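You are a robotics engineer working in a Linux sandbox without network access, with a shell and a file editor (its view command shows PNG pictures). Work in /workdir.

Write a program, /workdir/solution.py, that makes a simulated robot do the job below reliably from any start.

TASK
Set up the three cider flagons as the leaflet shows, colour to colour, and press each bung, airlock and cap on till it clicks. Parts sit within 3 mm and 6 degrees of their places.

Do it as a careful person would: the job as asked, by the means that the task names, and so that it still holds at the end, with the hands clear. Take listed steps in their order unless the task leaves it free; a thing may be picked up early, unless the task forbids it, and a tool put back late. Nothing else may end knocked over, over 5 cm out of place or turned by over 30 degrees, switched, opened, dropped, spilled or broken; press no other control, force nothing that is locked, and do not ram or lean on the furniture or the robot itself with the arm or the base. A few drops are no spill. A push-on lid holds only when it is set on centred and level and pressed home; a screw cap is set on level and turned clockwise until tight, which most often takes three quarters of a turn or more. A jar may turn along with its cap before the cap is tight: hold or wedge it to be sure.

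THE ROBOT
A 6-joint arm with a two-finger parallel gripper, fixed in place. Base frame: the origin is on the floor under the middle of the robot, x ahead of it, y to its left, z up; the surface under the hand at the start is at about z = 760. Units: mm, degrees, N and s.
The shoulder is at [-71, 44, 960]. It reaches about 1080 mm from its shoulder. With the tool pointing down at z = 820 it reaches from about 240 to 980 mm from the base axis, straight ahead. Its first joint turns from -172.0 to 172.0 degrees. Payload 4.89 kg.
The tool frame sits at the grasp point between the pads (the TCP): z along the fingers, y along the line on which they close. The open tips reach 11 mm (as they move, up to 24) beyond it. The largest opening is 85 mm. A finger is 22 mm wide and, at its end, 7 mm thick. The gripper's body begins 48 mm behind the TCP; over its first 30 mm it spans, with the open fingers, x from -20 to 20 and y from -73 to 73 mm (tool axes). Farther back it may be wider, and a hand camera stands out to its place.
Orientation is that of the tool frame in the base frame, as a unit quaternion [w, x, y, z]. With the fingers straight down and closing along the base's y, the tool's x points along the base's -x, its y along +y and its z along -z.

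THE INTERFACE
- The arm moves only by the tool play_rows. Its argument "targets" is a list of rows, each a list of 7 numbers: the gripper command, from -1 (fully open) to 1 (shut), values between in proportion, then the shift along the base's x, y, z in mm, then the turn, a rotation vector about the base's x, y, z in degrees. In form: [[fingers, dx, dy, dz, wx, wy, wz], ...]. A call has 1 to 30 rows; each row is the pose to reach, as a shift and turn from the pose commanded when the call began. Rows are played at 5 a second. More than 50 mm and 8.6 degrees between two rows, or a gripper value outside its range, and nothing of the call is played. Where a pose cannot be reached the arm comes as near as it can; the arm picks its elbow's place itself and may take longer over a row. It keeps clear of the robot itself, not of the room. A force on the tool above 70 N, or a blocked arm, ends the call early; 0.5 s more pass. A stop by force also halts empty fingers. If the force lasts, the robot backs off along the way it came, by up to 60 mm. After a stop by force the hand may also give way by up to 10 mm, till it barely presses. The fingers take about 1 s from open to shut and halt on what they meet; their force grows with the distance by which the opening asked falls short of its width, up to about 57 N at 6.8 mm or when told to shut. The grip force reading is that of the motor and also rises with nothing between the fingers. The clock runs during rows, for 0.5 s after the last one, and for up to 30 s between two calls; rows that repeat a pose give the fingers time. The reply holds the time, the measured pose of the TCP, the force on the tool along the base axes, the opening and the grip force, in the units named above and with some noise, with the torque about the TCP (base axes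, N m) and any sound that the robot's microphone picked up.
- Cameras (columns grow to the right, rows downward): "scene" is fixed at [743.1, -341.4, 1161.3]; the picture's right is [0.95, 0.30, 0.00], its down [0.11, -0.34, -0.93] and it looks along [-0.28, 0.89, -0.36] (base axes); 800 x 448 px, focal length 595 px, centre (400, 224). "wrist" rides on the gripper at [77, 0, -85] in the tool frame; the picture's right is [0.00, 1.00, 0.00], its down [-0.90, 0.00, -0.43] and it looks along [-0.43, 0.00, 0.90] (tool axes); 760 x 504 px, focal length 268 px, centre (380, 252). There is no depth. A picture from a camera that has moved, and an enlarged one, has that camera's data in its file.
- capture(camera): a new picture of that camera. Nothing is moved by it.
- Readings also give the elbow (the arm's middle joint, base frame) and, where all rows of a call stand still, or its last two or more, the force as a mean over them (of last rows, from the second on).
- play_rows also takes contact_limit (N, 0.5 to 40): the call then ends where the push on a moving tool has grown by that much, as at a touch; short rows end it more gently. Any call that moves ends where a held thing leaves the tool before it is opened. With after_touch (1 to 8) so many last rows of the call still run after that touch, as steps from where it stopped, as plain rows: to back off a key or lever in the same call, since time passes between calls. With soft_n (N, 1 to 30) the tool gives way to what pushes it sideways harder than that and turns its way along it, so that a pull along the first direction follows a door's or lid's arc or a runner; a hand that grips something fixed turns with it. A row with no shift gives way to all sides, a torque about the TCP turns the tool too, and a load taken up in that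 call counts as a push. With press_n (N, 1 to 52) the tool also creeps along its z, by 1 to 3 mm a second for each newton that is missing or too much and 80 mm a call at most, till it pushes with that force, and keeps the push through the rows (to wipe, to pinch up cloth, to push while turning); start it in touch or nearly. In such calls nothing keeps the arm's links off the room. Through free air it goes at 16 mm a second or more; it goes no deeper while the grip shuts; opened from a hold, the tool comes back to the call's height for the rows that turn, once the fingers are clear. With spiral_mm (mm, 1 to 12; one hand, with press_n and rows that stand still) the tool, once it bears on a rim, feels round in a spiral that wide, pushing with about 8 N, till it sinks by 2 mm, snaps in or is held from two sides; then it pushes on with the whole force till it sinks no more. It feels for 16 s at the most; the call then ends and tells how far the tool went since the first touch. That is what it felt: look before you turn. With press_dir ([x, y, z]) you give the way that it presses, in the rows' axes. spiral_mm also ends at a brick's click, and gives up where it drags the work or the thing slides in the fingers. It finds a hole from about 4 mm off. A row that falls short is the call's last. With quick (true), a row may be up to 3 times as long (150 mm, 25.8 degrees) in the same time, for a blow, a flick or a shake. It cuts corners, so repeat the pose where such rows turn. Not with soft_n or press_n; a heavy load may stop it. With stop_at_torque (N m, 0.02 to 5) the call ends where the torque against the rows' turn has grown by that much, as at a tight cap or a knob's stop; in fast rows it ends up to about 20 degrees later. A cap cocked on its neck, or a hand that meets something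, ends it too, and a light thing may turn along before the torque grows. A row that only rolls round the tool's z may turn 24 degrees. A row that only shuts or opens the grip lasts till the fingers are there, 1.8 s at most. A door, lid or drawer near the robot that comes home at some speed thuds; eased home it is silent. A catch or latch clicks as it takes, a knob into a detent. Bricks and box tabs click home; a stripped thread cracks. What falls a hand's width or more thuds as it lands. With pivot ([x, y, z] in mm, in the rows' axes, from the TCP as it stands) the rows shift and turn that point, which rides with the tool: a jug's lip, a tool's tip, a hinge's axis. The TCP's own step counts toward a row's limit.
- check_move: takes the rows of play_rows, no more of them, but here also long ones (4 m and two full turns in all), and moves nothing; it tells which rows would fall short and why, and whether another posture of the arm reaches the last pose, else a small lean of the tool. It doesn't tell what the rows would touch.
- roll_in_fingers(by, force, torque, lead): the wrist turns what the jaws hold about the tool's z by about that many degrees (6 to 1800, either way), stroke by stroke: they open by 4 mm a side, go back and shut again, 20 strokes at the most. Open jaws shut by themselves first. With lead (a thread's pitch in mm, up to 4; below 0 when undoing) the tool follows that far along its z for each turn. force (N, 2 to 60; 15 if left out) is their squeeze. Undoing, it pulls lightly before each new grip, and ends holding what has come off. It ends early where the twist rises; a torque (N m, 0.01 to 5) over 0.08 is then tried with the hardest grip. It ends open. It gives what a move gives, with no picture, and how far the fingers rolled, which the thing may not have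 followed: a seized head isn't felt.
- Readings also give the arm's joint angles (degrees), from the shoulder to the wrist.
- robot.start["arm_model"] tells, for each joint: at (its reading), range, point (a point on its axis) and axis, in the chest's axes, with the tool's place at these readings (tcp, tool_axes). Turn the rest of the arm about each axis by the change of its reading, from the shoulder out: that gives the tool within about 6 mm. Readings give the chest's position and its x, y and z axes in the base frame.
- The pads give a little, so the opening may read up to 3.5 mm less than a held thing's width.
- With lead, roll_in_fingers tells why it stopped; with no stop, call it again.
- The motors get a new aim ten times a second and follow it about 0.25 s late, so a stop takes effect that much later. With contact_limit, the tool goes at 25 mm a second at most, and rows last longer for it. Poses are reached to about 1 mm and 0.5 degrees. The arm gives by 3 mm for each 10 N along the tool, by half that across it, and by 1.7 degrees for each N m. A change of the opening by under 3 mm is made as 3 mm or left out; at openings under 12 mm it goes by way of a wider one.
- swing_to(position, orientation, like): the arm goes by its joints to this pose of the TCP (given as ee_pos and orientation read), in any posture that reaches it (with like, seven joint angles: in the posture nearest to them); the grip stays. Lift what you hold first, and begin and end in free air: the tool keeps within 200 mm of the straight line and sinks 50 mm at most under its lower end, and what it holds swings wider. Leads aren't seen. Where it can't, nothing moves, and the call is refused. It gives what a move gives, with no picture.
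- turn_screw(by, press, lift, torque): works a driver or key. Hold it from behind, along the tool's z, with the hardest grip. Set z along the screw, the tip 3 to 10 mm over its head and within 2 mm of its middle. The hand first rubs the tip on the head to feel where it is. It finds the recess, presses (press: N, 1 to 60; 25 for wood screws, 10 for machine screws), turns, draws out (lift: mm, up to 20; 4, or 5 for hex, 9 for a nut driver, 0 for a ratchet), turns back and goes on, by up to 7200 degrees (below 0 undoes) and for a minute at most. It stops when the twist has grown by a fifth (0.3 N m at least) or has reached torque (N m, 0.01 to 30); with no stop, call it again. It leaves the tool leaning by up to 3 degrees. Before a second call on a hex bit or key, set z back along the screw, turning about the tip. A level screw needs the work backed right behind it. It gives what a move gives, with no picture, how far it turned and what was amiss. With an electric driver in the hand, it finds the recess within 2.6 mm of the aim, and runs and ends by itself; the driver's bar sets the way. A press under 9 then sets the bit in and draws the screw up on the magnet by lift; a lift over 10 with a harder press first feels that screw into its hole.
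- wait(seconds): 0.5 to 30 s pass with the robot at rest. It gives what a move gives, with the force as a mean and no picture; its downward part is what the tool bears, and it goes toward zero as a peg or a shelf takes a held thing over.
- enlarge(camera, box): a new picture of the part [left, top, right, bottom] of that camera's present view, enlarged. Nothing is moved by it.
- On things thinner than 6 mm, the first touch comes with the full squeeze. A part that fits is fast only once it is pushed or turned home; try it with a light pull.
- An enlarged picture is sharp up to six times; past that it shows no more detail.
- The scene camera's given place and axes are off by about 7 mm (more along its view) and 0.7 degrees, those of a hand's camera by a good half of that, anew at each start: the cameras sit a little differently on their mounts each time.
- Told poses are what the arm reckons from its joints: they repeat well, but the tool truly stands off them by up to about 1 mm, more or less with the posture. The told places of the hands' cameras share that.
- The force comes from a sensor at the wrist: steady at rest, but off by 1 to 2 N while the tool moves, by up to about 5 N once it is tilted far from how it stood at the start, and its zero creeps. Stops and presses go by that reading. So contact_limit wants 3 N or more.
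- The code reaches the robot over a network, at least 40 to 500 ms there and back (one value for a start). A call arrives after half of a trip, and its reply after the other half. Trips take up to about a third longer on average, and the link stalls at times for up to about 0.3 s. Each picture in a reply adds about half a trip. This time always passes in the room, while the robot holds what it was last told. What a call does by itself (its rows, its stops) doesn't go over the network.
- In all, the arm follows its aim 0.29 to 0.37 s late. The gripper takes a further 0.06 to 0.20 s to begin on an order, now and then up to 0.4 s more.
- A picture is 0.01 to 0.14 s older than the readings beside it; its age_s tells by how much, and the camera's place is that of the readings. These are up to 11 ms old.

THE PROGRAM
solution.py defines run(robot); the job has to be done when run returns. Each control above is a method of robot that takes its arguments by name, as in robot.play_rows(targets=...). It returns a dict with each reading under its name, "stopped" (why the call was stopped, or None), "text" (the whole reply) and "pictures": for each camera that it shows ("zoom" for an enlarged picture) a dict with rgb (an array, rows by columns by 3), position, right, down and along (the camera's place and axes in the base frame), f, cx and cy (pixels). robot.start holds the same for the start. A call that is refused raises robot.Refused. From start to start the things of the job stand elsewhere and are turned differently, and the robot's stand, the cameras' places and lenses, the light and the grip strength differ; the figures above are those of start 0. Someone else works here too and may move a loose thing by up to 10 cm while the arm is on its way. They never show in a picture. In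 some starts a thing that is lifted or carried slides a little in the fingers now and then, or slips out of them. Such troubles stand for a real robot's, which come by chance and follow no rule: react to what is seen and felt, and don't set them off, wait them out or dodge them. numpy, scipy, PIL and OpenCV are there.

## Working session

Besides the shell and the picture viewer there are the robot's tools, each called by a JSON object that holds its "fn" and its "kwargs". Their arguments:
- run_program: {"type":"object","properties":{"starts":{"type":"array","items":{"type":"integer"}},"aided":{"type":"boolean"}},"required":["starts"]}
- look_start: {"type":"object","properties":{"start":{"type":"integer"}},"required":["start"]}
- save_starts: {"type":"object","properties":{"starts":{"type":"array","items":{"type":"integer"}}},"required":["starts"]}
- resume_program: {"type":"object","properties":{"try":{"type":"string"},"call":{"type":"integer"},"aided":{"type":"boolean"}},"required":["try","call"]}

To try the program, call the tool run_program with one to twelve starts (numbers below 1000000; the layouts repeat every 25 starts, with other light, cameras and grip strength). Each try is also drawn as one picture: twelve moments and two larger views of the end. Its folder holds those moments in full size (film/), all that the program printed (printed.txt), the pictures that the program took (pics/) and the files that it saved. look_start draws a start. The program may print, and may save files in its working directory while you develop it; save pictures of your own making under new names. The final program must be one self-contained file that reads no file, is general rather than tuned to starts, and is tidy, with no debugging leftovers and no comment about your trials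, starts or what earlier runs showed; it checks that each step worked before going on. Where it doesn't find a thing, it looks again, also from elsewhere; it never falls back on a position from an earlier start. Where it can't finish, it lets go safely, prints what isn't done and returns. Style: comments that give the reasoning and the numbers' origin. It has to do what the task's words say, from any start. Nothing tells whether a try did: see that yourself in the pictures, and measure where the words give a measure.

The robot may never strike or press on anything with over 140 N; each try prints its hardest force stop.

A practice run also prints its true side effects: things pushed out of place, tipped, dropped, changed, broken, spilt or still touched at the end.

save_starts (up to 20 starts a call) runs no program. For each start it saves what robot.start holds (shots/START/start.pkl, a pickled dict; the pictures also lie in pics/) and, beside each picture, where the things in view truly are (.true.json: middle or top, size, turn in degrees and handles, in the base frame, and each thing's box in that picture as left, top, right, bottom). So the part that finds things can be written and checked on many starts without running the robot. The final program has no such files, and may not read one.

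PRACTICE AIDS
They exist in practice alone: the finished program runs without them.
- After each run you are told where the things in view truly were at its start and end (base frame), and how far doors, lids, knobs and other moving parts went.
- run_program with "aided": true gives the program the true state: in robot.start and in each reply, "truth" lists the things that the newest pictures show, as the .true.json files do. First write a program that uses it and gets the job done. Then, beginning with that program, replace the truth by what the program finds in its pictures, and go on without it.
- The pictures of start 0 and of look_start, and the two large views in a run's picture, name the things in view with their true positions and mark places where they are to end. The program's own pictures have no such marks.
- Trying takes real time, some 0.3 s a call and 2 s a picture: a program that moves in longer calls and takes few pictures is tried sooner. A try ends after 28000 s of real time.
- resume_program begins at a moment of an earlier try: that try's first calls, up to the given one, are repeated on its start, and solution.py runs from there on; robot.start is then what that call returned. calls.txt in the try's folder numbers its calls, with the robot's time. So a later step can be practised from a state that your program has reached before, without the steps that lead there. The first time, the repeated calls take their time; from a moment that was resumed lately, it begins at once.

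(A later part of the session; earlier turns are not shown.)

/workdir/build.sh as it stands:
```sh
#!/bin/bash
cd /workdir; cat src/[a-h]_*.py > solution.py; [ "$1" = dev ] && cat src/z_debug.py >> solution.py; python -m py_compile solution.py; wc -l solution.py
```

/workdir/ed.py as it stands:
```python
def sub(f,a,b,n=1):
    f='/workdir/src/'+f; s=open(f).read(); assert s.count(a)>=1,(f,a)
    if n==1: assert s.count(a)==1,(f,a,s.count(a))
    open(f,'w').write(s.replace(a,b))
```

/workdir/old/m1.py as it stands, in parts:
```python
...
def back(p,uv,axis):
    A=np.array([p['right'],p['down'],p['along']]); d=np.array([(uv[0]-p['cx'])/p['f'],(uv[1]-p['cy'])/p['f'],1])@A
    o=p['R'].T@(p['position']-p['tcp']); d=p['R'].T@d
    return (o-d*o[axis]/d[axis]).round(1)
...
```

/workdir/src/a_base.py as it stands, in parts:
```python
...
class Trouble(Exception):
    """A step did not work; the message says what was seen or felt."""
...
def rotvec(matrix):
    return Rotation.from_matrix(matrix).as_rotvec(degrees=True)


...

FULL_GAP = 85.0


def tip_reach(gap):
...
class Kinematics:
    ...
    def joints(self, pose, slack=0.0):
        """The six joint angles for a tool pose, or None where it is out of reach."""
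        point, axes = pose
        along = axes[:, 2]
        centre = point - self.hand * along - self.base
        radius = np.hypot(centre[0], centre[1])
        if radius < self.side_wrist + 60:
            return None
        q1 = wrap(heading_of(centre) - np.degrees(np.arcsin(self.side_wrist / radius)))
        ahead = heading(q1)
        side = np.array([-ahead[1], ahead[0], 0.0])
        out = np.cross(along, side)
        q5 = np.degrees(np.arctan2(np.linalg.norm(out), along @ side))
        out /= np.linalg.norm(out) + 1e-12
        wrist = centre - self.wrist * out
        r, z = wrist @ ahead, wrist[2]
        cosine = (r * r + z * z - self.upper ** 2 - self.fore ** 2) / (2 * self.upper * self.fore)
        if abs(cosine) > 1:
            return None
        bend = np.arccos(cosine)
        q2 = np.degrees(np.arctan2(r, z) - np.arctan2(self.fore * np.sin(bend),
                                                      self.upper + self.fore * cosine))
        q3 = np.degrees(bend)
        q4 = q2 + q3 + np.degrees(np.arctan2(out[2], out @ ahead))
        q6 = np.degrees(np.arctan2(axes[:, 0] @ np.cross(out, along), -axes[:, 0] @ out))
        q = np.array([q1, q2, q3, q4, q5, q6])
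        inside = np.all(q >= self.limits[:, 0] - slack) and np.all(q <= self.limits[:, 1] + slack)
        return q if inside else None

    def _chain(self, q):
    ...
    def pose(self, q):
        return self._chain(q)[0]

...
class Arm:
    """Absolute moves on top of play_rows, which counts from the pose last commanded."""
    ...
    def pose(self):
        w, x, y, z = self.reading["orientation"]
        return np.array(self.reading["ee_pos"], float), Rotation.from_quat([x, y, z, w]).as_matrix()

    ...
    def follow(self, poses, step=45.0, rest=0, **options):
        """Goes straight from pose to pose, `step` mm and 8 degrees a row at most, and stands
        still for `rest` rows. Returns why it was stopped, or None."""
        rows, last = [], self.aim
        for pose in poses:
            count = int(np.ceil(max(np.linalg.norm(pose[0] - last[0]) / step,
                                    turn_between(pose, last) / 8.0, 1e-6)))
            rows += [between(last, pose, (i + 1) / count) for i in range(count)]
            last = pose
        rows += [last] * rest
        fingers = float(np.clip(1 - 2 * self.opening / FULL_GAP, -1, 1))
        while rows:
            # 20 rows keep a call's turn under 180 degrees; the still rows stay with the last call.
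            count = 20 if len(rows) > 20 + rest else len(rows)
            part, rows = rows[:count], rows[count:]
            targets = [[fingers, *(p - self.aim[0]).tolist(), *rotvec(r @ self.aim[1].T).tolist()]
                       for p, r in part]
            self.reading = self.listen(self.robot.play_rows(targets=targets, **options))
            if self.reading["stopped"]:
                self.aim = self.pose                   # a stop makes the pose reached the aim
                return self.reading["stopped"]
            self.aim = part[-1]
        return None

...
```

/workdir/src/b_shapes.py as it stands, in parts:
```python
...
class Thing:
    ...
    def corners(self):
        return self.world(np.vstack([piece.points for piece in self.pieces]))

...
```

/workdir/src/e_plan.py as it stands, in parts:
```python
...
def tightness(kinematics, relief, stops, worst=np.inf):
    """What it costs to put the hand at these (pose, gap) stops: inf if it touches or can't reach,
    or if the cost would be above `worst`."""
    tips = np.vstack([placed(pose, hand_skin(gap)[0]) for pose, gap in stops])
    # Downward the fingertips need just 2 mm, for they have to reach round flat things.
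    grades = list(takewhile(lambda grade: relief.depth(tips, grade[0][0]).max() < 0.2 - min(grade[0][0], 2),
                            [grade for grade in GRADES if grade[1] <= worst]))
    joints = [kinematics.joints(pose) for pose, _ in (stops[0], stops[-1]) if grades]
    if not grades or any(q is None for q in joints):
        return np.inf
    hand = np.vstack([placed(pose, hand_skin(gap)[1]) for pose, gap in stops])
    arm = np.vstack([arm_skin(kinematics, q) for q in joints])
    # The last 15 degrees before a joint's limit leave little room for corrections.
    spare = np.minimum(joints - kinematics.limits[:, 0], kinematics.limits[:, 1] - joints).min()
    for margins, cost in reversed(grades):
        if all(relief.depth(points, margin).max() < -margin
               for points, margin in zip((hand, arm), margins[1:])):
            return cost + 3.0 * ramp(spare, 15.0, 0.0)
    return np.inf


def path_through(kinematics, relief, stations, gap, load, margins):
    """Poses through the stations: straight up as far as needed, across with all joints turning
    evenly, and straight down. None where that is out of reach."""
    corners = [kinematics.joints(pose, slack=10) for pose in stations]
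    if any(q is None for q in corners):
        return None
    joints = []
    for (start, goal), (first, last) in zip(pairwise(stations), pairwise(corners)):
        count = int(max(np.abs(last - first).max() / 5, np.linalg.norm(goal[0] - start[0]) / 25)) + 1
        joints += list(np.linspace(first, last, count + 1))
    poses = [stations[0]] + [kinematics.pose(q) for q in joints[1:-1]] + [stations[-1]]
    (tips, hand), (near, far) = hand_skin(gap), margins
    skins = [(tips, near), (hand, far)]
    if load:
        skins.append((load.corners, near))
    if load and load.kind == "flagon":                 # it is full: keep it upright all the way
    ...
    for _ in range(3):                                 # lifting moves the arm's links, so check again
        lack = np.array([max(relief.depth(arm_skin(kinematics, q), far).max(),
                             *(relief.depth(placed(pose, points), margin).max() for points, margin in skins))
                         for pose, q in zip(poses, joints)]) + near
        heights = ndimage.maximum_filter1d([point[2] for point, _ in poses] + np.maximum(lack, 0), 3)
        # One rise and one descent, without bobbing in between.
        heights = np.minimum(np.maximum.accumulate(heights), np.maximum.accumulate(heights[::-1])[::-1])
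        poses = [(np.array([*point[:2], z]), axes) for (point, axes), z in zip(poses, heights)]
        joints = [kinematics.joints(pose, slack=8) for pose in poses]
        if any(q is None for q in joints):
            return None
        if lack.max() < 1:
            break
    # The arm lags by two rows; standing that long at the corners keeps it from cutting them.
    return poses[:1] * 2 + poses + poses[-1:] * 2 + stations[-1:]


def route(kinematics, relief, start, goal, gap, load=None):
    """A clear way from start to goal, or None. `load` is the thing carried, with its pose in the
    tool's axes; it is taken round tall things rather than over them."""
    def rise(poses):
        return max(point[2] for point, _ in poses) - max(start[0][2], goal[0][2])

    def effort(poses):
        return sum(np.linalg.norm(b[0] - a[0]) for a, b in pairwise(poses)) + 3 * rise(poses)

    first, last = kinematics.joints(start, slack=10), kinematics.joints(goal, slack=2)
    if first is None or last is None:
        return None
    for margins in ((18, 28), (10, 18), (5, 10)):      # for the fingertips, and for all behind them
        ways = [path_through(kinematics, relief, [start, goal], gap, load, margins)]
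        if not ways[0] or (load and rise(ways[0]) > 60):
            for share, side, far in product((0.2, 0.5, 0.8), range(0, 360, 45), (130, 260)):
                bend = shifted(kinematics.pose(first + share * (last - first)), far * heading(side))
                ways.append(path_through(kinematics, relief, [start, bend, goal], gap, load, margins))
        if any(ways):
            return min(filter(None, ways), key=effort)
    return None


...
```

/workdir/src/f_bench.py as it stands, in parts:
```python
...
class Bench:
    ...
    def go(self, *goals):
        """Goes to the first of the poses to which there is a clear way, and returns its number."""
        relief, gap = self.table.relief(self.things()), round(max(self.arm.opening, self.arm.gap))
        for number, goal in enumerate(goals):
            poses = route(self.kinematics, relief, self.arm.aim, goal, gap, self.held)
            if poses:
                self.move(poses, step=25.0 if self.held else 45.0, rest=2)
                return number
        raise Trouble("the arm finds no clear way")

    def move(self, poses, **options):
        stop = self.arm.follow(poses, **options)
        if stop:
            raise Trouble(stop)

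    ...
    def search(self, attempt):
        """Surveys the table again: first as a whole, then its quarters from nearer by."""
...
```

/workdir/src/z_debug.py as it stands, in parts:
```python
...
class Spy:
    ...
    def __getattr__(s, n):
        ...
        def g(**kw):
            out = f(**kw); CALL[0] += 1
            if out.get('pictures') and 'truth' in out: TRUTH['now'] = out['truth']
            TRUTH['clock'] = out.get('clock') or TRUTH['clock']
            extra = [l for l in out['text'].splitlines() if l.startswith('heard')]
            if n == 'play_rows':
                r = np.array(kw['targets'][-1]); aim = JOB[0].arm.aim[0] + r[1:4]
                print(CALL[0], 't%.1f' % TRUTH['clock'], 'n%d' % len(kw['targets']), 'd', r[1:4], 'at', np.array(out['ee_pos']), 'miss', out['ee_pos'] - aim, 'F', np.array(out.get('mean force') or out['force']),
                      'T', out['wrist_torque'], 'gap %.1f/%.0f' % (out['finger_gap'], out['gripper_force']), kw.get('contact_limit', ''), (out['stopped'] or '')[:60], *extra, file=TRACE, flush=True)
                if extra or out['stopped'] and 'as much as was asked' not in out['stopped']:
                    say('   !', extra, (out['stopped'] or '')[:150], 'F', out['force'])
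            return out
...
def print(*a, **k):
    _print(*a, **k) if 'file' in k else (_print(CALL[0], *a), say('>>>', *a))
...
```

```bash
cd /workdir; for s in 17 4 0 9; do echo $s; cut -c1-260 runs/036_start$s/x.txt; done
```

```text
17
[-108.    8.   90.   99.   90. -108.] [[-166.0, 166.0], [-91.0, 108.0], [12.0, 160.0], [-62.0, 269.0], [18.0, 162.0], [-171.0, 171.0]]
-20 120 1 [-108, -98, 42, 51, 61, 70, 80, 89, 99, 108, 117, 127, 136, 146, 155, 165] 0, 21, 22, 23, 24, 25, 26, 27, 28, 29, 30 (row 1: the arm would meet the robot's body; short by 67.0 mm and 3.0 degrees; another posture of the arm reaches the last pose)
-20 120 -1 [-108, -110, -112, -114, -116, -117, -119, -121, -123, -125, -127, -129, -131, -133, -135, -137, -139, -141, -143, -145, -147, -149, -151, -153, -155, -157, -159, -161, -163, -165] s body; short by 67.0 mm and 3.0 degrees; no clear posture reaches t
-5 110 1 [80, 89, 99, 108, 117, 127, 136, 146, 155, 165] 2, 23, 24, 25, 26, 27, 28, 29, 30 (row 21: joint 6 at its end (1 is at the shoulder); short by 19.0 mm and 82.0 degrees; another posture of the arm reaches the last pose)
-5 110 -1 [-116, -117, -119, -121, -123, -125, -127, -129, -131, -133, -135, -137, -139, -141, -143, -145, -147, -149, -151, -153, -155, -157, -159, -161, -163, -165] 0, 21, 22, 23, 24, 25, 26, 27, 28, 29, 30 (row 5: the arm would meet the robot's body; short 
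10 90 1 [80, 89, 99, 108, 117, 127, 136, 146, 155, 165] 2, 23, 24, 25, 26, 27, 28, 29, 30 (row 21: joint 6 at its end (1 is at the shoulder); short by 23.0 mm and 82.0 degrees; another posture of the arm reaches the last pose)
10 90 -1 [-116, -117, -119, -121, -123, -125, -127, -129, -131, -133, -135, -137, -139, -141, -143, -145, -147, -149, -151, -153, -155, -157, -159, -161, -163, -165] 0, 21, 22, 23, 24, 25, 26, 27, 28, 29, 30 (row 5: the arm would meet the robot's body; short b
25 80 1 [80, 89, 99, 108, 117, 127, 136, 146, 155, 165] 2, 23, 24, 25, 26, 27, 28, 29, 30 (row 21: joint 6 at its end (1 is at the shoulder); short by 27.0 mm and 82.0 degrees; another posture of the arm reaches the last pose)
25 80 -1 [-112, -114, -116, -117, -119, -121, -123, -125, -127, -129, -131, -133, -135, -137, -139, -141, -143, -145, -147, -149, -151, -153, -155, -157, -159, -161, -163, -165] 0, 21, 22, 23, 24, 25, 26, 27, 28, 29, 30 (row 3: the arm would meet the robot's b
40 60 1 [80, 89, 99, 108, 117, 127, 136, 146, 155, 165] der); short by 30.0 mm and 82.0 degrees; no clear posture reaches the last pose from here; it does with the tool turned by [10.0, -11.0, 0.0] degrees about the base axes)
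40 60 -1 [-116, -117, -119, -121, -123, -125, -127, -129, -131, -133, -135, -137, -139, -141, -143, -145, -147, -149, -151, -153, -155, -157, -159, -161, -163, -165] 20, 21, 22, 23, 24, 25, 26, 27, 28, 29, 30 (row 5: the arm would meet the robot's body; short 
55 45 1 [] refused row 28 goes too far
55 45 -1 [-151, -153, -155, -157, -159, -161, -163, -165] hort: row 23, 24, 25, 26, 27, 28, 29, 30 (row 23: the arm would meet the robot's body; short by 22.0 mm and 1.0 degrees; no clear posture reaches the last pose from here)
4
[  8. -11. 118. 108.  90.   8.] [[-166.0, 166.0], [-91.0, 108.0], [12.0, 160.0], [-62.0, 269.0], [18.0, 162.0], [-171.0, 171.0]]
-20 120 1 [40, 46, 51, 56, 62, 67, 73, 78, 83, 89, 94, 100, 105, 110, 116, 121, 127, 132, 137, 143, 148, 154, 159, 165] 0, 21, 22, 23, 24, 25, 26, 27, 28, 29, 30 (row 7: the arm would meet the robot's body; short by 22.0 mm and 3.0 degrees; another posture of 
-20 120 -1 [-111, -117, -123, -129, -135, -141, -147, -153, -159, -165] s body; short by 29.0 mm and 4.0 degrees; no clear posture reaches the last pose from here; it does with the tool turned by [12.0, -9.0, 0.0] degrees about the base axes)
-5 110 1 [105, 110, 116, 121, 127, 132, 137, 143, 148, 154, 159, 165] , 21, 22, 23, 24, 25, 26, 27, 28, 29, 30 (row 19: the arm would meet the robot's body; short by 27.0 mm and 3.0 degrees; another posture of the arm reaches the last pose)
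-5 110 -1 [-117, -123, -129, -135, -141, -147, -153, -159, -165] : row 22, 23, 24, 25, 26, 27, 28, 29, 30 (row 22: the arm would meet the robot's body; short by 29.0 mm and 4.0 degrees; another posture of the arm reaches the last pose)
10 90 1 [127, 132, 137, 143, 148, 154, 159, 165] hort: row 23, 24, 25, 26, 27, 28, 29, 30 (row 23: the arm would meet the robot's body; short by 28.0 mm and 3.0 degrees; another posture of the arm reaches the last pose)
10 90 -1 [-117, -123, -129, -135, -141, -147, -153, -159, -165] : row 22, 23, 24, 25, 26, 27, 28, 29, 30 (row 22: the arm would meet the robot's body; short by 29.0 mm and 3.0 degrees; another posture of the arm reaches the last pose)
25 80 1 [127, 132, 137, 143, 148, 154, 159, 165] hort: row 23, 24, 25, 26, 27, 28, 29, 30 (row 23: the arm would meet the robot's body; short by 21.0 mm and 2.0 degrees; another posture of the arm reaches the last pose)
25 80 -1 [-111, -117, -123, -129, -135, -141, -147, -153, -159, -165] w 21, 22, 23, 24, 25, 26, 27, 28, 29, 30 (row 21: the arm would meet the robot's body; short by 16.0 mm and 1.0 degrees; another posture of the arm reaches the last pose)
40 60 1 [127, 132, 137, 143, 148, 154, 159, 165] s body; short by 36.0 mm and 3.0 degrees; no clear posture reaches the last pose from here; it does with the tool turned by [14.0, -6.0, 0.0] degrees about the base axes)
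40 60 -1 [-117, -123, -129, -135, -141, -147, -153, -159, -165] : row 22, 23, 24, 25, 26, 27, 28, 29, 30 (row 22: the arm would meet the robot's body; short by 23.0 mm and 2.0 degrees; no clear posture reaches the last pose from here)
55 45 1 [127, 132, 137, 143, 148, 154, 159, 165] hort: row 23, 24, 25, 26, 27, 28, 29, 30 (row 23: the arm would meet the robot's body; short by 52.0 mm and 4.0 degrees; no clear posture reaches the last pose from here)
55 45 -1 [-153, -159, -165] would fall short: row 28, 29, 30 (row 28: the arm would meet the robot's body; short by 47.0 mm and 3.0 degrees; no clear posture reaches the last pose from here)
0
[ 71.  16.  95. 112.  90.  71.] [[-166.0, 166.0], [-91.0, 108.0], [12.0, 160.0], [-62.0, 269.0], [18.0, 162.0], [-171.0, 171.0]]
-20 120 1 [71, 74, 77, 81, 84, 87, 90, 94, 97, 100, 103, 106, 110, 113, 116, 119, 123, 126, 129, 132, 135, 139, 142, 145, 148, 152, 155, 158, 161, 165] 0, 21, 22, 23, 24, 25, 26, 27, 28, 29, 30 (row 1: the arm would meet the robot's body; short by 30.0 mm and 
-20 120 -1 [71, 63, 55, 46, 38, 30, 22, 14, 6, -1, -10, -18, -26, -34, -42, -50, -59, -67, -75, -83, -91, -99, -107, -116, -124, -132, -140, -148, -156, -165] s body; short by 30.0 mm and 0.0 degrees; no clear posture reaches the last pose from here; it does w
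-5 110 1 [103, 106, 110, 113, 116, 119, 123, 126, 129, 132, 135, 139, 142, 145, 148, 152, 155, 158, 161, 165] , 21, 22, 23, 24, 25, 26, 27, 28, 29, 30 (row 11: the arm would meet the robot's body; short by 12.0 mm and 1.0 degrees; another posture of the arm re
-5 110 -1 [-116, -124, -132, -140, -148, -156, -165] : row 24, 25, 26, 27, 28, 29, 30 (row 24: joint 6 at its end (1 is at the shoulder); short by 22.0 mm and 111.0 degrees; another posture of the arm reaches the last pose)
10 90 1 [126, 129, 132, 135, 139, 142, 145, 148, 152, 155, 158, 161, 165] , 21, 22, 23, 24, 25, 26, 27, 28, 29, 30 (row 18: the arm would meet the robot's body; short by 19.0 mm and 2.0 degrees; another posture of the arm reaches the last pose)
10 90 -1 [-116, -124, -132, -140, -148, -156, -165] : row 24, 25, 26, 27, 28, 29, 30 (row 24: joint 6 at its end (1 is at the shoulder); short by 27.0 mm and 111.0 degrees; another posture of the arm reaches the last pose)
25 80 1 [126, 129, 132, 135, 139, 142, 145, 148, 152, 155, 158, 161, 165] , 21, 22, 23, 24, 25, 26, 27, 28, 29, 30 (row 18: the arm would meet the robot's body; short by 11.0 mm and 1.0 degrees; another posture of the arm reaches the last pose)
25 80 -1 [-116, -124, -132, -140, -148, -156, -165]  short: row 24, 25, 26, 27, 28, 29, 30 (row 24: the arm would meet the robot's body; short by 73.0 mm and 267.0 degrees; another posture of the arm reaches the last pose)
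40 60 1 [126, 129, 132, 135, 139, 142, 145, 148, 152, 155, 158, 161, 165]  body; short by 24.0 mm and 2.0 degrees; no clear posture reaches the last pose from here; it does with the tool turned by [11.0, -10.0, 0.0] degrees about the base axes)
40 60 -1 [-116, -124, -132, -140, -148, -156, -165] : row 24, 25, 26, 27, 28, 29, 30 (row 24: joint 6 at its end (1 is at the shoulder); short by 35.0 mm and 111.0 degrees; no clear posture reaches the last pose from here)
55 45 1 [126, 129, 132, 135, 139, 142, 145, 148, 152, 155, 158, 161, 165] , 21, 22, 23, 24, 25, 26, 27, 28, 29, 30 (row 18: the arm would meet the robot's body; short by 39.0 mm and 3.0 degrees; no clear posture reaches the last pose from here)
55 45 -1 [-116, -124, -132, -140, -148, -156, -165] : row 24, 25, 26, 27, 28, 29, 30 (row 24: joint 6 at its end (1 is at the shoulder); short by 39.0 mm and 111.0 degrees; no clear posture reaches the last pose from here)
9
[ 18.  -7. 107.  99.  90.  18.] [[-166.0, 166.0], [-91.0, 108.0], [12.0, 160.0], [-62.0, 269.0], [18.0, 162.0], [-171.0, 171.0]]
-20 120 1 [38, 43, 48, 53, 58, 63, 68, 74, 79, 84, 89, 94, 99, 104, 109, 114, 119, 124, 129, 134, 139, 144, 149, 154, 159, 165] 0, 21, 22, 23, 24, 25, 26, 27, 28, 29, 30 (row 5: the arm would meet the robot's body; short by 11.0 mm and 2.0 degrees; another pos
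-20 120 -1 [-108, -114, -120, -127, -133, -139, -146, -152, -158, -165] s body; short by 9.0 mm and 1.0 degrees; no clear posture reaches the last pose from here; it does with the tool turned by [10.0, -11.0, 0.0] degrees about the base axes)
-5 110 1 [104, 109, 114, 119, 124, 129, 134, 139, 144, 149, 154, 159, 165] , 21, 22, 23, 24, 25, 26, 27, 28, 29, 30 (row 18: the arm would meet the robot's body; short by 19.0 mm and 2.0 degrees; another posture of the arm reaches the last pose)
-5 110 -1 [-114, -120, -127, -133, -139, -146, -152, -158, -165] t: row 22, 23, 24, 25, 26, 27, 28, 29, 30 (row 22: the arm would meet the robot's body; short by 5.0 mm and 1.0 degrees; another posture of the arm reaches the last pose)
10 90 1 [129, 134, 139, 144, 149, 154, 159, 165] hort: row 23, 24, 25, 26, 27, 28, 29, 30 (row 23: the arm would meet the robot's body; short by 53.0 mm and 6.0 degrees; another posture of the arm reaches the last pose)
10 90 -1 [-120, -127, -133, -139, -146, -152, -158, -165] hort: row 23, 24, 25, 26, 27, 28, 29, 30 (row 23: the arm would meet the robot's body; short by 64.0 mm and 6.0 degrees; another posture of the arm reaches the last pose)
25 80 1 [129, 134, 139, 144, 149, 154, 159, 165] hort: row 23, 24, 25, 26, 27, 28, 29, 30 (row 23: the arm would meet the robot's body; short by 51.0 mm and 5.0 degrees; another posture of the arm reaches the last pose)
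25 80 -1 [-114, -120, -127, -133, -139, -146, -152, -158, -165] : row 22, 23, 24, 25, 26, 27, 28, 29, 30 (row 22: the arm would meet the robot's body; short by 54.0 mm and 4.0 degrees; another posture of the arm reaches the last pose)
40 60 1 [129, 134, 139, 144, 149, 154, 159, 165] s body; short by 69.0 mm and 6.0 degrees; no clear posture reaches the last pose from here; it does with the tool turned by [13.0, -8.0, 0.0] degrees about the base axes)
40 60 -1 [-120, -127, -133, -139, -146, -152, -158, -165] body; short by 70.0 mm and 5.0 degrees; no clear posture reaches the last pose from here; it does with the tool turned by [-22.0, -20.0, 0.0] degrees about the base axes)
55 45 1 [124, 129, 134, 139, 144, 149, 154, 159, 165] : row 22, 23, 24, 25, 26, 27, 28, 29, 30 (row 22: the arm would meet the robot's body; short by 14.0 mm and 1.0 degrees; no clear posture reaches the last pose from here)
55 45 -1 [-152, -158, -165] would fall short: row 28, 29, 30 (row 28: the arm would meet the robot's body; short by 36.0 mm and 2.0 degrees; no clear posture reaches the last pose from here)
```

```bash
cd /workdir; cat src/a_base.py > solution.py; cat >> solution.py <<'E'

import pickle, re
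def run(robot):
    arm = Arm(robot); K = arm.kinematics
    q0 = K.joints(arm.pose, slack=10); out = []
    f = open('x.txt', 'w')
    def first_bad(qs):
        poses = [K.pose(q) for q in qs]
        rows = [[-1, *(p - arm.aim[0]).tolist(), *rotvec(r @ arm.aim[1].T).tolist()] for p, r in poses]
        try: t = robot.check_move(targets=rows)['text']
        except Exception as e: return None, 'refused ' + str(e)
        m = re.search(r'\(row (\d+): ([^;]*)', t)
        return (int(m.group(1)) - 1, m.group(2)[:30]) if m else (None, '')
    for q2, q3 in ((-35, 130), (-30, 120), (-25, 120), (-20, 110), (-20, 140), (-15, 110), (-10, 110), (-5, 110), (0, 100), (0, 130), (5, 100), (10, 90), (10, 120), (20, 60), (20, 90), (20, 115), (30, 50), (30, 80), (30, 100), (40, 40), (40, 70), (50, 30)):
        res = []
        for sign in (1, -1):
            mk = lambda a: [np.array([q1, q2, q3, q2 + q3, 90, q0[5]]) for q1 in a]
            a = np.linspace(0, sign * 160, 21)
            i, why = first_bad(mk(a))
            if i:
                b = np.concatenate([a[:i], np.linspace(a[i - 1], a[i], 9)[1:]])
                j, why = first_bad(mk(b))
                res.append((int(b[j]) if j is not None else None, why))
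            else: res.append((i, why))
        print(q2, q3, res, file=f)
    f.close()
E
```

```text
(no output)
```

{"fn": "run_program", "kwargs": {"starts": [4], "aided": true}}

```text
start 4: the program ran to its end; ended at 4 s after 88 calls; force stops 0; side effects: none; picture: runs/037_start4/film.png
truly, at the start (base frame, mm): stoneware flagon middle [473.0, 612.0, 807.0], turned 13.0 degrees; stoneware flagon middle [575.0, 745.0, 807.0], turned 122.0 degrees; stoneware flagon middle [338.0, 369.0, 807.0], turned -20.0 degrees; bung middle [680.0, 264.0, 753.0], turned 126.0 degrees; airlock middle [901.0, 339.0, 756.0], turned 70.0 degrees; dust cap middle [469.0, 319.0, 746.0], turned -93.0 degrees; bung middle [723.0, 569.0, 753.0], turned -164.0 degrees; airlock middle [569.0, 349.0, 756.0], turned -120.0 degrees; dust cap middle [711.0, 184.0, 746.0], turned 177.0 degrees; bung middle [466.0, 482.0, 753.0], turned -148.0 degrees; airlock middle [598.0, 174.0, 756.0], turned 16.0 degrees; dust cap middle [808.0, 490.0, 746.0], turned 146.0 degrees
truly, at the end (base frame, mm): stoneware flagon middle [473.0, 612.0, 807.0], turned 13.0 degrees; stoneware flagon middle [575.0, 745.0, 807.0], turned 122.0 degrees; stoneware flagon middle [338.0, 369.0, 807.0], turned -20.0 degrees; bung middle [680.0, 264.0, 753.0], turned 126.0 degrees; airlock middle [901.0, 339.0, 756.0], turned 70.0 degrees; dust cap middle [469.0, 319.0, 746.0], turned -93.0 degrees; bung middle [723.0, 569.0, 753.0], turned -164.0 degrees; airlock middle [569.0, 349.0, 756.0], turned -120.0 degrees; dust cap middle [711.0, 184.0, 746.0], turned 177.0 degrees; bung middle [466.0, 482.0, 753.0], turned -148.0 degrees; airlock middle [598.0, 174.0, 756.0],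 turned 16.0 degrees; dust cap middle [808.0, 490.0, 746.0], turned 146.0 degrees
```

```bash
cd /workdir; cat runs/037_start4/x.txt
```

```text
-35 130 [(29, "the arm would meet the robot's"), (-117, "the arm would meet the robot's")]
-30 120 [(31, "the arm would meet the robot's"), (-111, "the arm would meet the robot's")]
-25 120 [(33, "the arm would meet the robot's"), (-109, "the arm would meet the robot's")]
-20 110 [(38, "the arm would meet the robot's"), (-107, "the arm would meet the robot's")]
-20 140 [(39, "the arm would meet the robot's"), (-110, "the arm would meet the robot's")]
-15 110 [(73, "the arm would meet the robot's"), (-107, "the arm would meet the robot's")]
-10 110 [(90, "the arm would meet the robot's"), (-110, "the arm would meet the robot's")]
-5 110 [(103, "the arm would meet the robot's"), (-115, "the arm would meet the robot's")]
0 100 [(116, "the arm would meet the robot's"), (-115, "the arm would meet the robot's")]
0 130 [(116, "the arm would meet the robot's"), (-110, "the arm would meet the robot's")]
5 100 [(123, "the arm would meet the robot's"), (-115, "the arm would meet the robot's")]
10 90 [(125, "the arm would meet the robot's"), (-115, "the arm would meet the robot's")]
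10 120 [(125, "the arm would meet the robot's"), (-115, "the arm would meet the robot's")]
20 60 [(126, "the arm would meet the robot's"), (-109, "the arm would meet the robot's")]
20 90 [(126, "the arm would meet the robot's"), (-109, "the arm would meet the robot's")]
20 115 [(126, "the arm would meet the robot's"), (-110, "the arm would meet the robot's")]
30 50 [(126, "the arm would meet the robot's"), (-112, "the arm would meet the robot's")]
30 80 [(126, "the arm would meet the robot's"), (-112, "the arm would meet the robot's")]
30 100 [(126, "the arm would meet the robot's"), (-112, "the arm would meet the robot's")]
40 40 [(125, "the arm would meet the robot's"), (-116, "the arm would meet the robot's")]
40 70 [(125, "the arm would meet the robot's"), (-116, "the arm would meet the robot's")]
50 30 [(125, "the arm would meet the robot's"), (-130, "the arm would meet the robot's")]
```

```bash
cd /workdir; cat > t22.py <<'E'
from ed import sub
sub('a_base.py', '''        inside = np.all(q >= self.limits[:, 0] - slack) and np.all(q <= self.limits[:, 1] + slack)
        return q if inside else None
''', '''        return q if self.spare(q) >= -slack else None

    def spare(self, q):
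        """By how many degrees the joints stay inside their limits. The robot's own mast, as check_move
        tells of it, stops the first joint at -107 and at 125, or sooner where the arm leans back.
        Those bounds are sharp, so a third as much room does for them."""
        body = min(q[0] + 104, np.interp(q[1], (-17, -15, 5), (25, 66, 120)) - q[0])
        return min((q - self.limits[:, 0]).min(), (self.limits[:, 1] - q).min(), 3 * body)
''')
sub('a_base.py', '''            if self.reading["stopped"]:
                self.aim = self.pose                   # a stop makes the pose reached the aim
                return self.reading["stopped"]
''', '''            if stop := self.reading["stopped"] or self.reading.get(FELL_SHORT):
                self.aim = self.pose                   # either makes the pose reached the aim
                return stop
''')
sub('a_base.py', '''FULL_GAP = 85.0
''', '''FULL_GAP = 85.0
FELL_SHORT = "out of reach, approached as far as the arm can"      # the name of that reading
''')
sub('e_plan.py', '''    spare = np.minimum(joints - kinematics.limits[:, 0], kinematics.limits[:, 1] - joints).min()
''', '''    spare = min(map(kinematics.spare, joints))
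''')
sub('e_plan.py', '''    corners = [kinematics.joints(pose, slack=10) for pose in stations]
    if any(q is None for q in corners):
        return None
    joints = []
''', '''    corners = [kinematics.joints(pose, slack=np.inf) for pose in stations]
    if any(q is None for q in corners):
        return None
    # In passing, the limits matter less; and wherever the arm stands, it has to get away from there.
    joints, slack = [], max(8.0, 4.0 - kinematics.spare(corners[0]))
''')
sub('e_plan.py', '''        joints = [kinematics.joints(pose, slack=8) for pose in poses]
''', '''        joints = [kinematics.joints(pose, slack) for pose in poses]
''')
sub('e_plan.py', '''kinematics.joints(start, slack=10), kinematics.joints(goal, slack=2)''', '''kinematics.joints(start, slack=np.inf), kinematics.joints(goal, slack=2)''')
sub('f_bench.py', '''            poses = route(self.kinematics, relief, self.arm.aim, goal, gap, self.held)
            if poses:
                self.move(poses, step=25.0 if self.held else 45.0, rest=2)
                return number
''', '''            poses = route(self.kinematics, relief, self.arm.aim, goal, gap, self.held)
            if poses:
                stop = self.arm.follow(poses, step=25.0 if self.held else 45.0, rest=2)
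                if not stop:
                    return number
                if FELL_SHORT not in self.arm.reading:
                    raise Trouble(stop)
''')
sub('z_debug.py', '''if l.startswith('heard')]''', '''if l.startswith(('heard', 'out of reach'))]''')
E
python t22.py; ./build.sh dev; cat dry.py; cat src/b_shapes.py
```

```text
2271 solution.py
from dev import *
import dev,sys
class R:
    def __init__(s,st): s.start=st
class FakeArm(Arm):
    pose=property(lambda s:s.__dict__.get('aim') or Arm.pose.fget(s)); gap=property(lambda s:s.opening+3); grips=True; force=np.zeros(3)
    def follow(s,poses,**k):
        for p in poses:
            if s.kinematics.joints(p,slack=8) is None: print('   UNREACHABLE',p[0],[f.name for f in __import__('traceback').extract_stack()][-5:-1])
            s.aim=p
dev.Arm=FakeArm
class Dry(Job):
    def look(s,about=None): return None
    def inspect(s,key):
        p=s.loose[key]; s.close_views(p,p.middle,30,lambda side:0.)
        if p.kind=='flagon': s.face(p.world(45*UP),50,260,from_about(heading_of(p.pose[1][:,0])),p)
        return p
    def inspect_stack(s,c):
        st=s.stacks[c]; s.close_views(st,st.world(UP*(2*st.local_middle[2]-25)),55,from_about(s.front+45))
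        if (c,'airlock') not in s.home and (c,'bung') in s.home and s.checks[c]==CHECKS-1: st.pose=twisted(st.pose,st.pose[0],-30)
        return st
    def look_at_held(s): pass
    def search(s,a): raise Trouble('search')
    def take(s,part,t):
        s.log.append('%s%s:%.0f'%(part.colour[0],part.kind[0],t.cost)); return Job.take(s,part,t)
    def close_on(s,part,tool,w,o): s.arm.follow([tool]); s.arm.opening=w-3
    def sink(s,h,push): a=s.arm.aim; s.arm.aim=(np.array([*a[0][:2],h]),a[1]); return 0.
    def push(s,part,*a): s.arm.clicks[part.colour]=KINDS.index(part.kind)
    def twist(s,c,d):
        Job.twist(s,c,d); k=s.arm.busy_with; s.arm.clicks[k]=max(s.arm.clicks[k],int(d==-3 and np.random.rand()<.3))
    def hand_at(s,*a):
        t=Job.hand_at(s,*a); l=angle_between(t[1][:,2],-UP)
        if l>1: s.log.append('L%.0f'%l)
        return t
dev.refit=lambda *a,**k:1.; dev.support=lambda *a,**k:[1.]; dev.fit=lambda *a,**k:None
for i in map(int,sys.argv[1:]):
    t0=time.time()
    vs,truth,things=found(i); st=pickle.load(open(f'shots/{i}/start.pkl','rb'))
    j=Dry(R(st)); j.log=[]
    j.fixed=[t for t in things if t.kind not in KINDS]; j.loose={t.key:t for t in things if t.kind in KINDS}
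    j.table=Table(j.fixed[0]); j.table.learn_mat(vs); j.table.learn_clutter(vs,things)
    p,a=j.arm.aim; j.arm.aim=(np.array([*p[:2],1120.]),a)
    print('==',i,j.missing(),flush=True); j.go_on(); j.withdraw(); j.report(); print('  ',*j.log,'cpu %.0f'%(time.time()-t0),flush=True)


# ------------------------------------------------------------------------------------------
# Shapes. Each thing is a few convex pieces with a paint. The same pieces are matched to the
# pictures and used to keep the hand clear. The sizes were measured in enlarged pictures.
# ------------------------------------------------------------------------------------------

COLOURS = ("red", "yellow", "blue")
KINDS = ("flagon", "bung", "airlock", "cap")           # in the leaflet's order

# Turned parts, as (paint, [(height above the lower end, radius), ...]); "own" is the set's colour.
PROFILES = {
    "flagon": [("stone", [(0, 38), (4, 42), (73, 42)]),
               ("own", [(73, 42), (85, 42), (91.3, 39), (115, 17)]),
               ("own", [(115, 17), (135, 17)])],
    "bung": [("own", [(0, 8.5), (2, 10), (13, 10)]),
             ("own", [(13, 15.5), (26, 15.5)])],
    "airlock": [("own", [(0, 3), (3, 4.5), (22, 4.5)]),
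                ("own", [(22, 10), (27, 16), (34, 16)]),
                ("white", [(34, 16), (70, 16)])],               # the clear cup looks pale
    "cap": [("own", [(0, 20), (12, 20), (13, 19)])],
}
LENGTH = {kind: pieces[-1][1][-1][0] for kind, pieces in PROFILES.items()}
RADIUS = {kind: max(r for _, rings in pieces for _, r in rings) for kind, pieces in PROFILES.items()}

# Each part's cylinder for the pads: from, to (mm along it), its width, and spots to aim at.
GRIPPED = {"flagon": (115, 135, 34, (125, 128)), "bung": (13, 26, 31, (16, 18.5, 20, 23)),
           "airlock": (27, 70, 32, (42, 54)), "cap": (0, 13, 40, (3, 5.5, 7.5, 10))}

# The tray's own axes: x along the wells, y away from the ledge with the colour labels.
TRAY_TOP, WELL_FLOOR, WELL_RADIUS, WELL_PITCH = 20.0, 6.0, 43.0, 108.0

# The height of each part's lower end above the mat when it is home, and when it just meets
# what takes it. The plug and the stem go in all the way, the cap's skirt takes 8.5 mm of the cup.
SEATED = {"flagon": WELL_FLOOR, "bung": 128.0, "airlock": 132.0, "cap": 193.5}
MOUTH = {"flagon": TRAY_TOP, "bung": 141.0, "airlock": 154.0, "cap": 202.0}


class Piece:
    def __init__(self, paint, points):
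        self.paint = paint
        self.points = np.array(points, float)
        self.hull = ConvexHull(self.points)
        self.faces = np.unique(self.hull.equations.round(4), axis=0)

    def entry(self, origin, rays):
        """At what multiple of each ray it enters the piece; inf for a miss."""
        room = -origin @ self.faces[:, :3].T - self.faces[:, 3]
        rate = rays @ self.faces[:, :3].T + 1e-9
        crossing = room / rate
        enter = np.where(rate < 0, crossing, 0.0).max(axis=1)
        leave = np.where(rate > 0, crossing, np.inf).min(axis=1)
        return np.where(enter < leave, enter, np.inf)

    def skin(self, spacing):
        """Points all over the surface, about `spacing` apart, with all corners among them."""
        points = []
        for a, b, c in self.points[self.hull.simplices]:
            n = int(2 * max(np.linalg.norm(e) for e in (b - a, c - b, a - c)) / spacing) + 1
            i, j = np.triu_indices(n + 1)
            points.append(a + np.outer(i, b - a) / n + np.outer(n - j, c - a) / n)
        points = np.vstack(points)
        _, first = np.unique(np.round(points / spacing), axis=0, return_index=True)
        return np.vstack([self.points[self.hull.vertices], points[first]])


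def turned(paint, rings, at=(0.0, 0.0), sides=36):
    rim = np.array([heading(360 * i / sides) for i in range(sides)])
    return Piece(paint, np.vstack([r * rim + [*at, s] for s, r in rings]))


def block(paint, xs, ys, zs):
    return Piece(paint, [(x, y, z) for x in xs for y in ys for z in zs])


SHAPES = {kind: [turned(*piece) for piece in pieces] for kind, pieces in PROFILES.items()}
SHAPES["tray"] = [block("wood", (-165, 165), (-58, 58), (0, TRAY_TOP)),
                  block("wood", (-165, 165), (-80, -58), (0, 6))]
SHAPES["stand"] = [block("wood", (-21, 21), (-80, 80), (0, 7))] + [
    turned("wood", [(7, 13), (30, 13)], at=(0, y), sides=16) for y in (-55, 0, 55)]
# The leaflet is a board that leans back on a strut; its origin is the middle of its foot line.
SHAPES["leaflet"] = [Piece("white", [(x, y, z) for x in (-210, 210)
                                     for y, z in ((0, 6), (3, 0), (152, 265), (156, 263))]),
                     Piece("strut", [(x, y, z) for x in (-210, 210)
                                     for y, z in ((3, 0), (156, 263), (193, 0))])]
SHAPES["label"] = [block("own", (-34, 34), (-8.5, 8.5), (0, 0.2))]


@cache
def stack_shape(count):
    """A flagon with the parts that are home on it: the first `count` kinds."""
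    return [Piece(piece.paint, piece.points + UP * (SEATED[kind] - WELL_FLOOR))
            for kind in KINDS[:count] for piece in SHAPES[kind]]


@cache
def hand_shape(gap):
    """The gripper in the tool's axes, after its description and its pictures."""
    half, tip = gap / 2, tip_reach(gap)
    pieces = []
    for side in (-1, 1):
        outlines = [(11, [(half, tip), (half + 7, tip), (half, tip - 7), (half + 7, tip - 7)]),
                    (11, [(half, tip - 6.5), (half + 14.5, tip - 6.5),
                          (half, tip - 37.5), (half + 14.5, tip - 37.5)]),
                    (14, [(half + 2, tip - 30), (half + 16, tip - 30), (half + 31, tip - 43),
                          (half + 31, tip - 56), (half + 1, tip - 50)]),
                    (20, [(half + 1, tip - 38), (half + 14, tip - 38), (half + 31, tip - 50),
                          (70, -73), (70, -95), (8, -95)])]
        pieces += [Piece("hand", [(x, side * y, z) for x in (-width, width) for y, z in outline])
                   for width, outline in outlines]
    return pieces + [block("hand", (-20, 20), (-30, 30), (-80, -48)),           # palm
                     turned("hand", [(-165, 39), (-78, 39)], sides=12),         # body
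                     block("hand", (-53, -31), (-14, 14), (-122, -83)),         # cable box
                     block("camera", (30, 97), (-15, 15), (-125, -84))]         # camera on its bracket


# How freely a thing may move in a fit: the spread of its shifts (mm) and turns (degrees).
STANDING = np.array([30.0, 30.0, 0.0, 0.0, 0.0, 10.0])
LOOSE = np.array([20.0, 20.0, 6.0, 10.0, 10.0, 10.0])
IN_FINGERS = np.array([2.0, 0.5, 2.0, 0.5, 3.0, 0.5])       # in the tool's axes


class Thing:
    """A shape at a pose. A part's point is the middle of its lower end, its third axis points
    to its upper end, and a flagon's first axis points through the middle of its label."""

    def __init__(self, kind, colour, pose, pieces=None):
        self.kind, self.colour, self.pose = kind, colour, pose
        self.pieces = pieces or SHAPES[kind]
        self.freedom = STANDING
        corners = np.vstack([piece.points for piece in self.pieces])
        self.local_middle = (corners.min(axis=0) + corners.max(axis=0)) / 2
        self.size = np.linalg.norm(corners - self.local_middle, axis=1).max()

    def __str__(self):
        return f"{self.colour} {self.kind}" if self.colour else self.kind

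    @property
    def key(self):
        return self.colour, self.kind

    @property
    def corners(self):
        return self.world(np.vstack([piece.points for piece in self.pieces]))

    @property
    def axis(self):
        return self.pose[1][:, 2]

    @property
    def middle(self):
        return self.world(self.local_middle)

    def at(self, pose):
        other = copy(self)
        other.pose = pose
        return other

    def world(self, local):
        return self.pose[0] + np.asarray(local, float) @ self.pose[1].T

    def local(self, world):
        return (world - self.pose[0]) @ self.pose[1]

    def paint(self, piece):
        return self.colour if piece.paint == "own" else piece.paint
```

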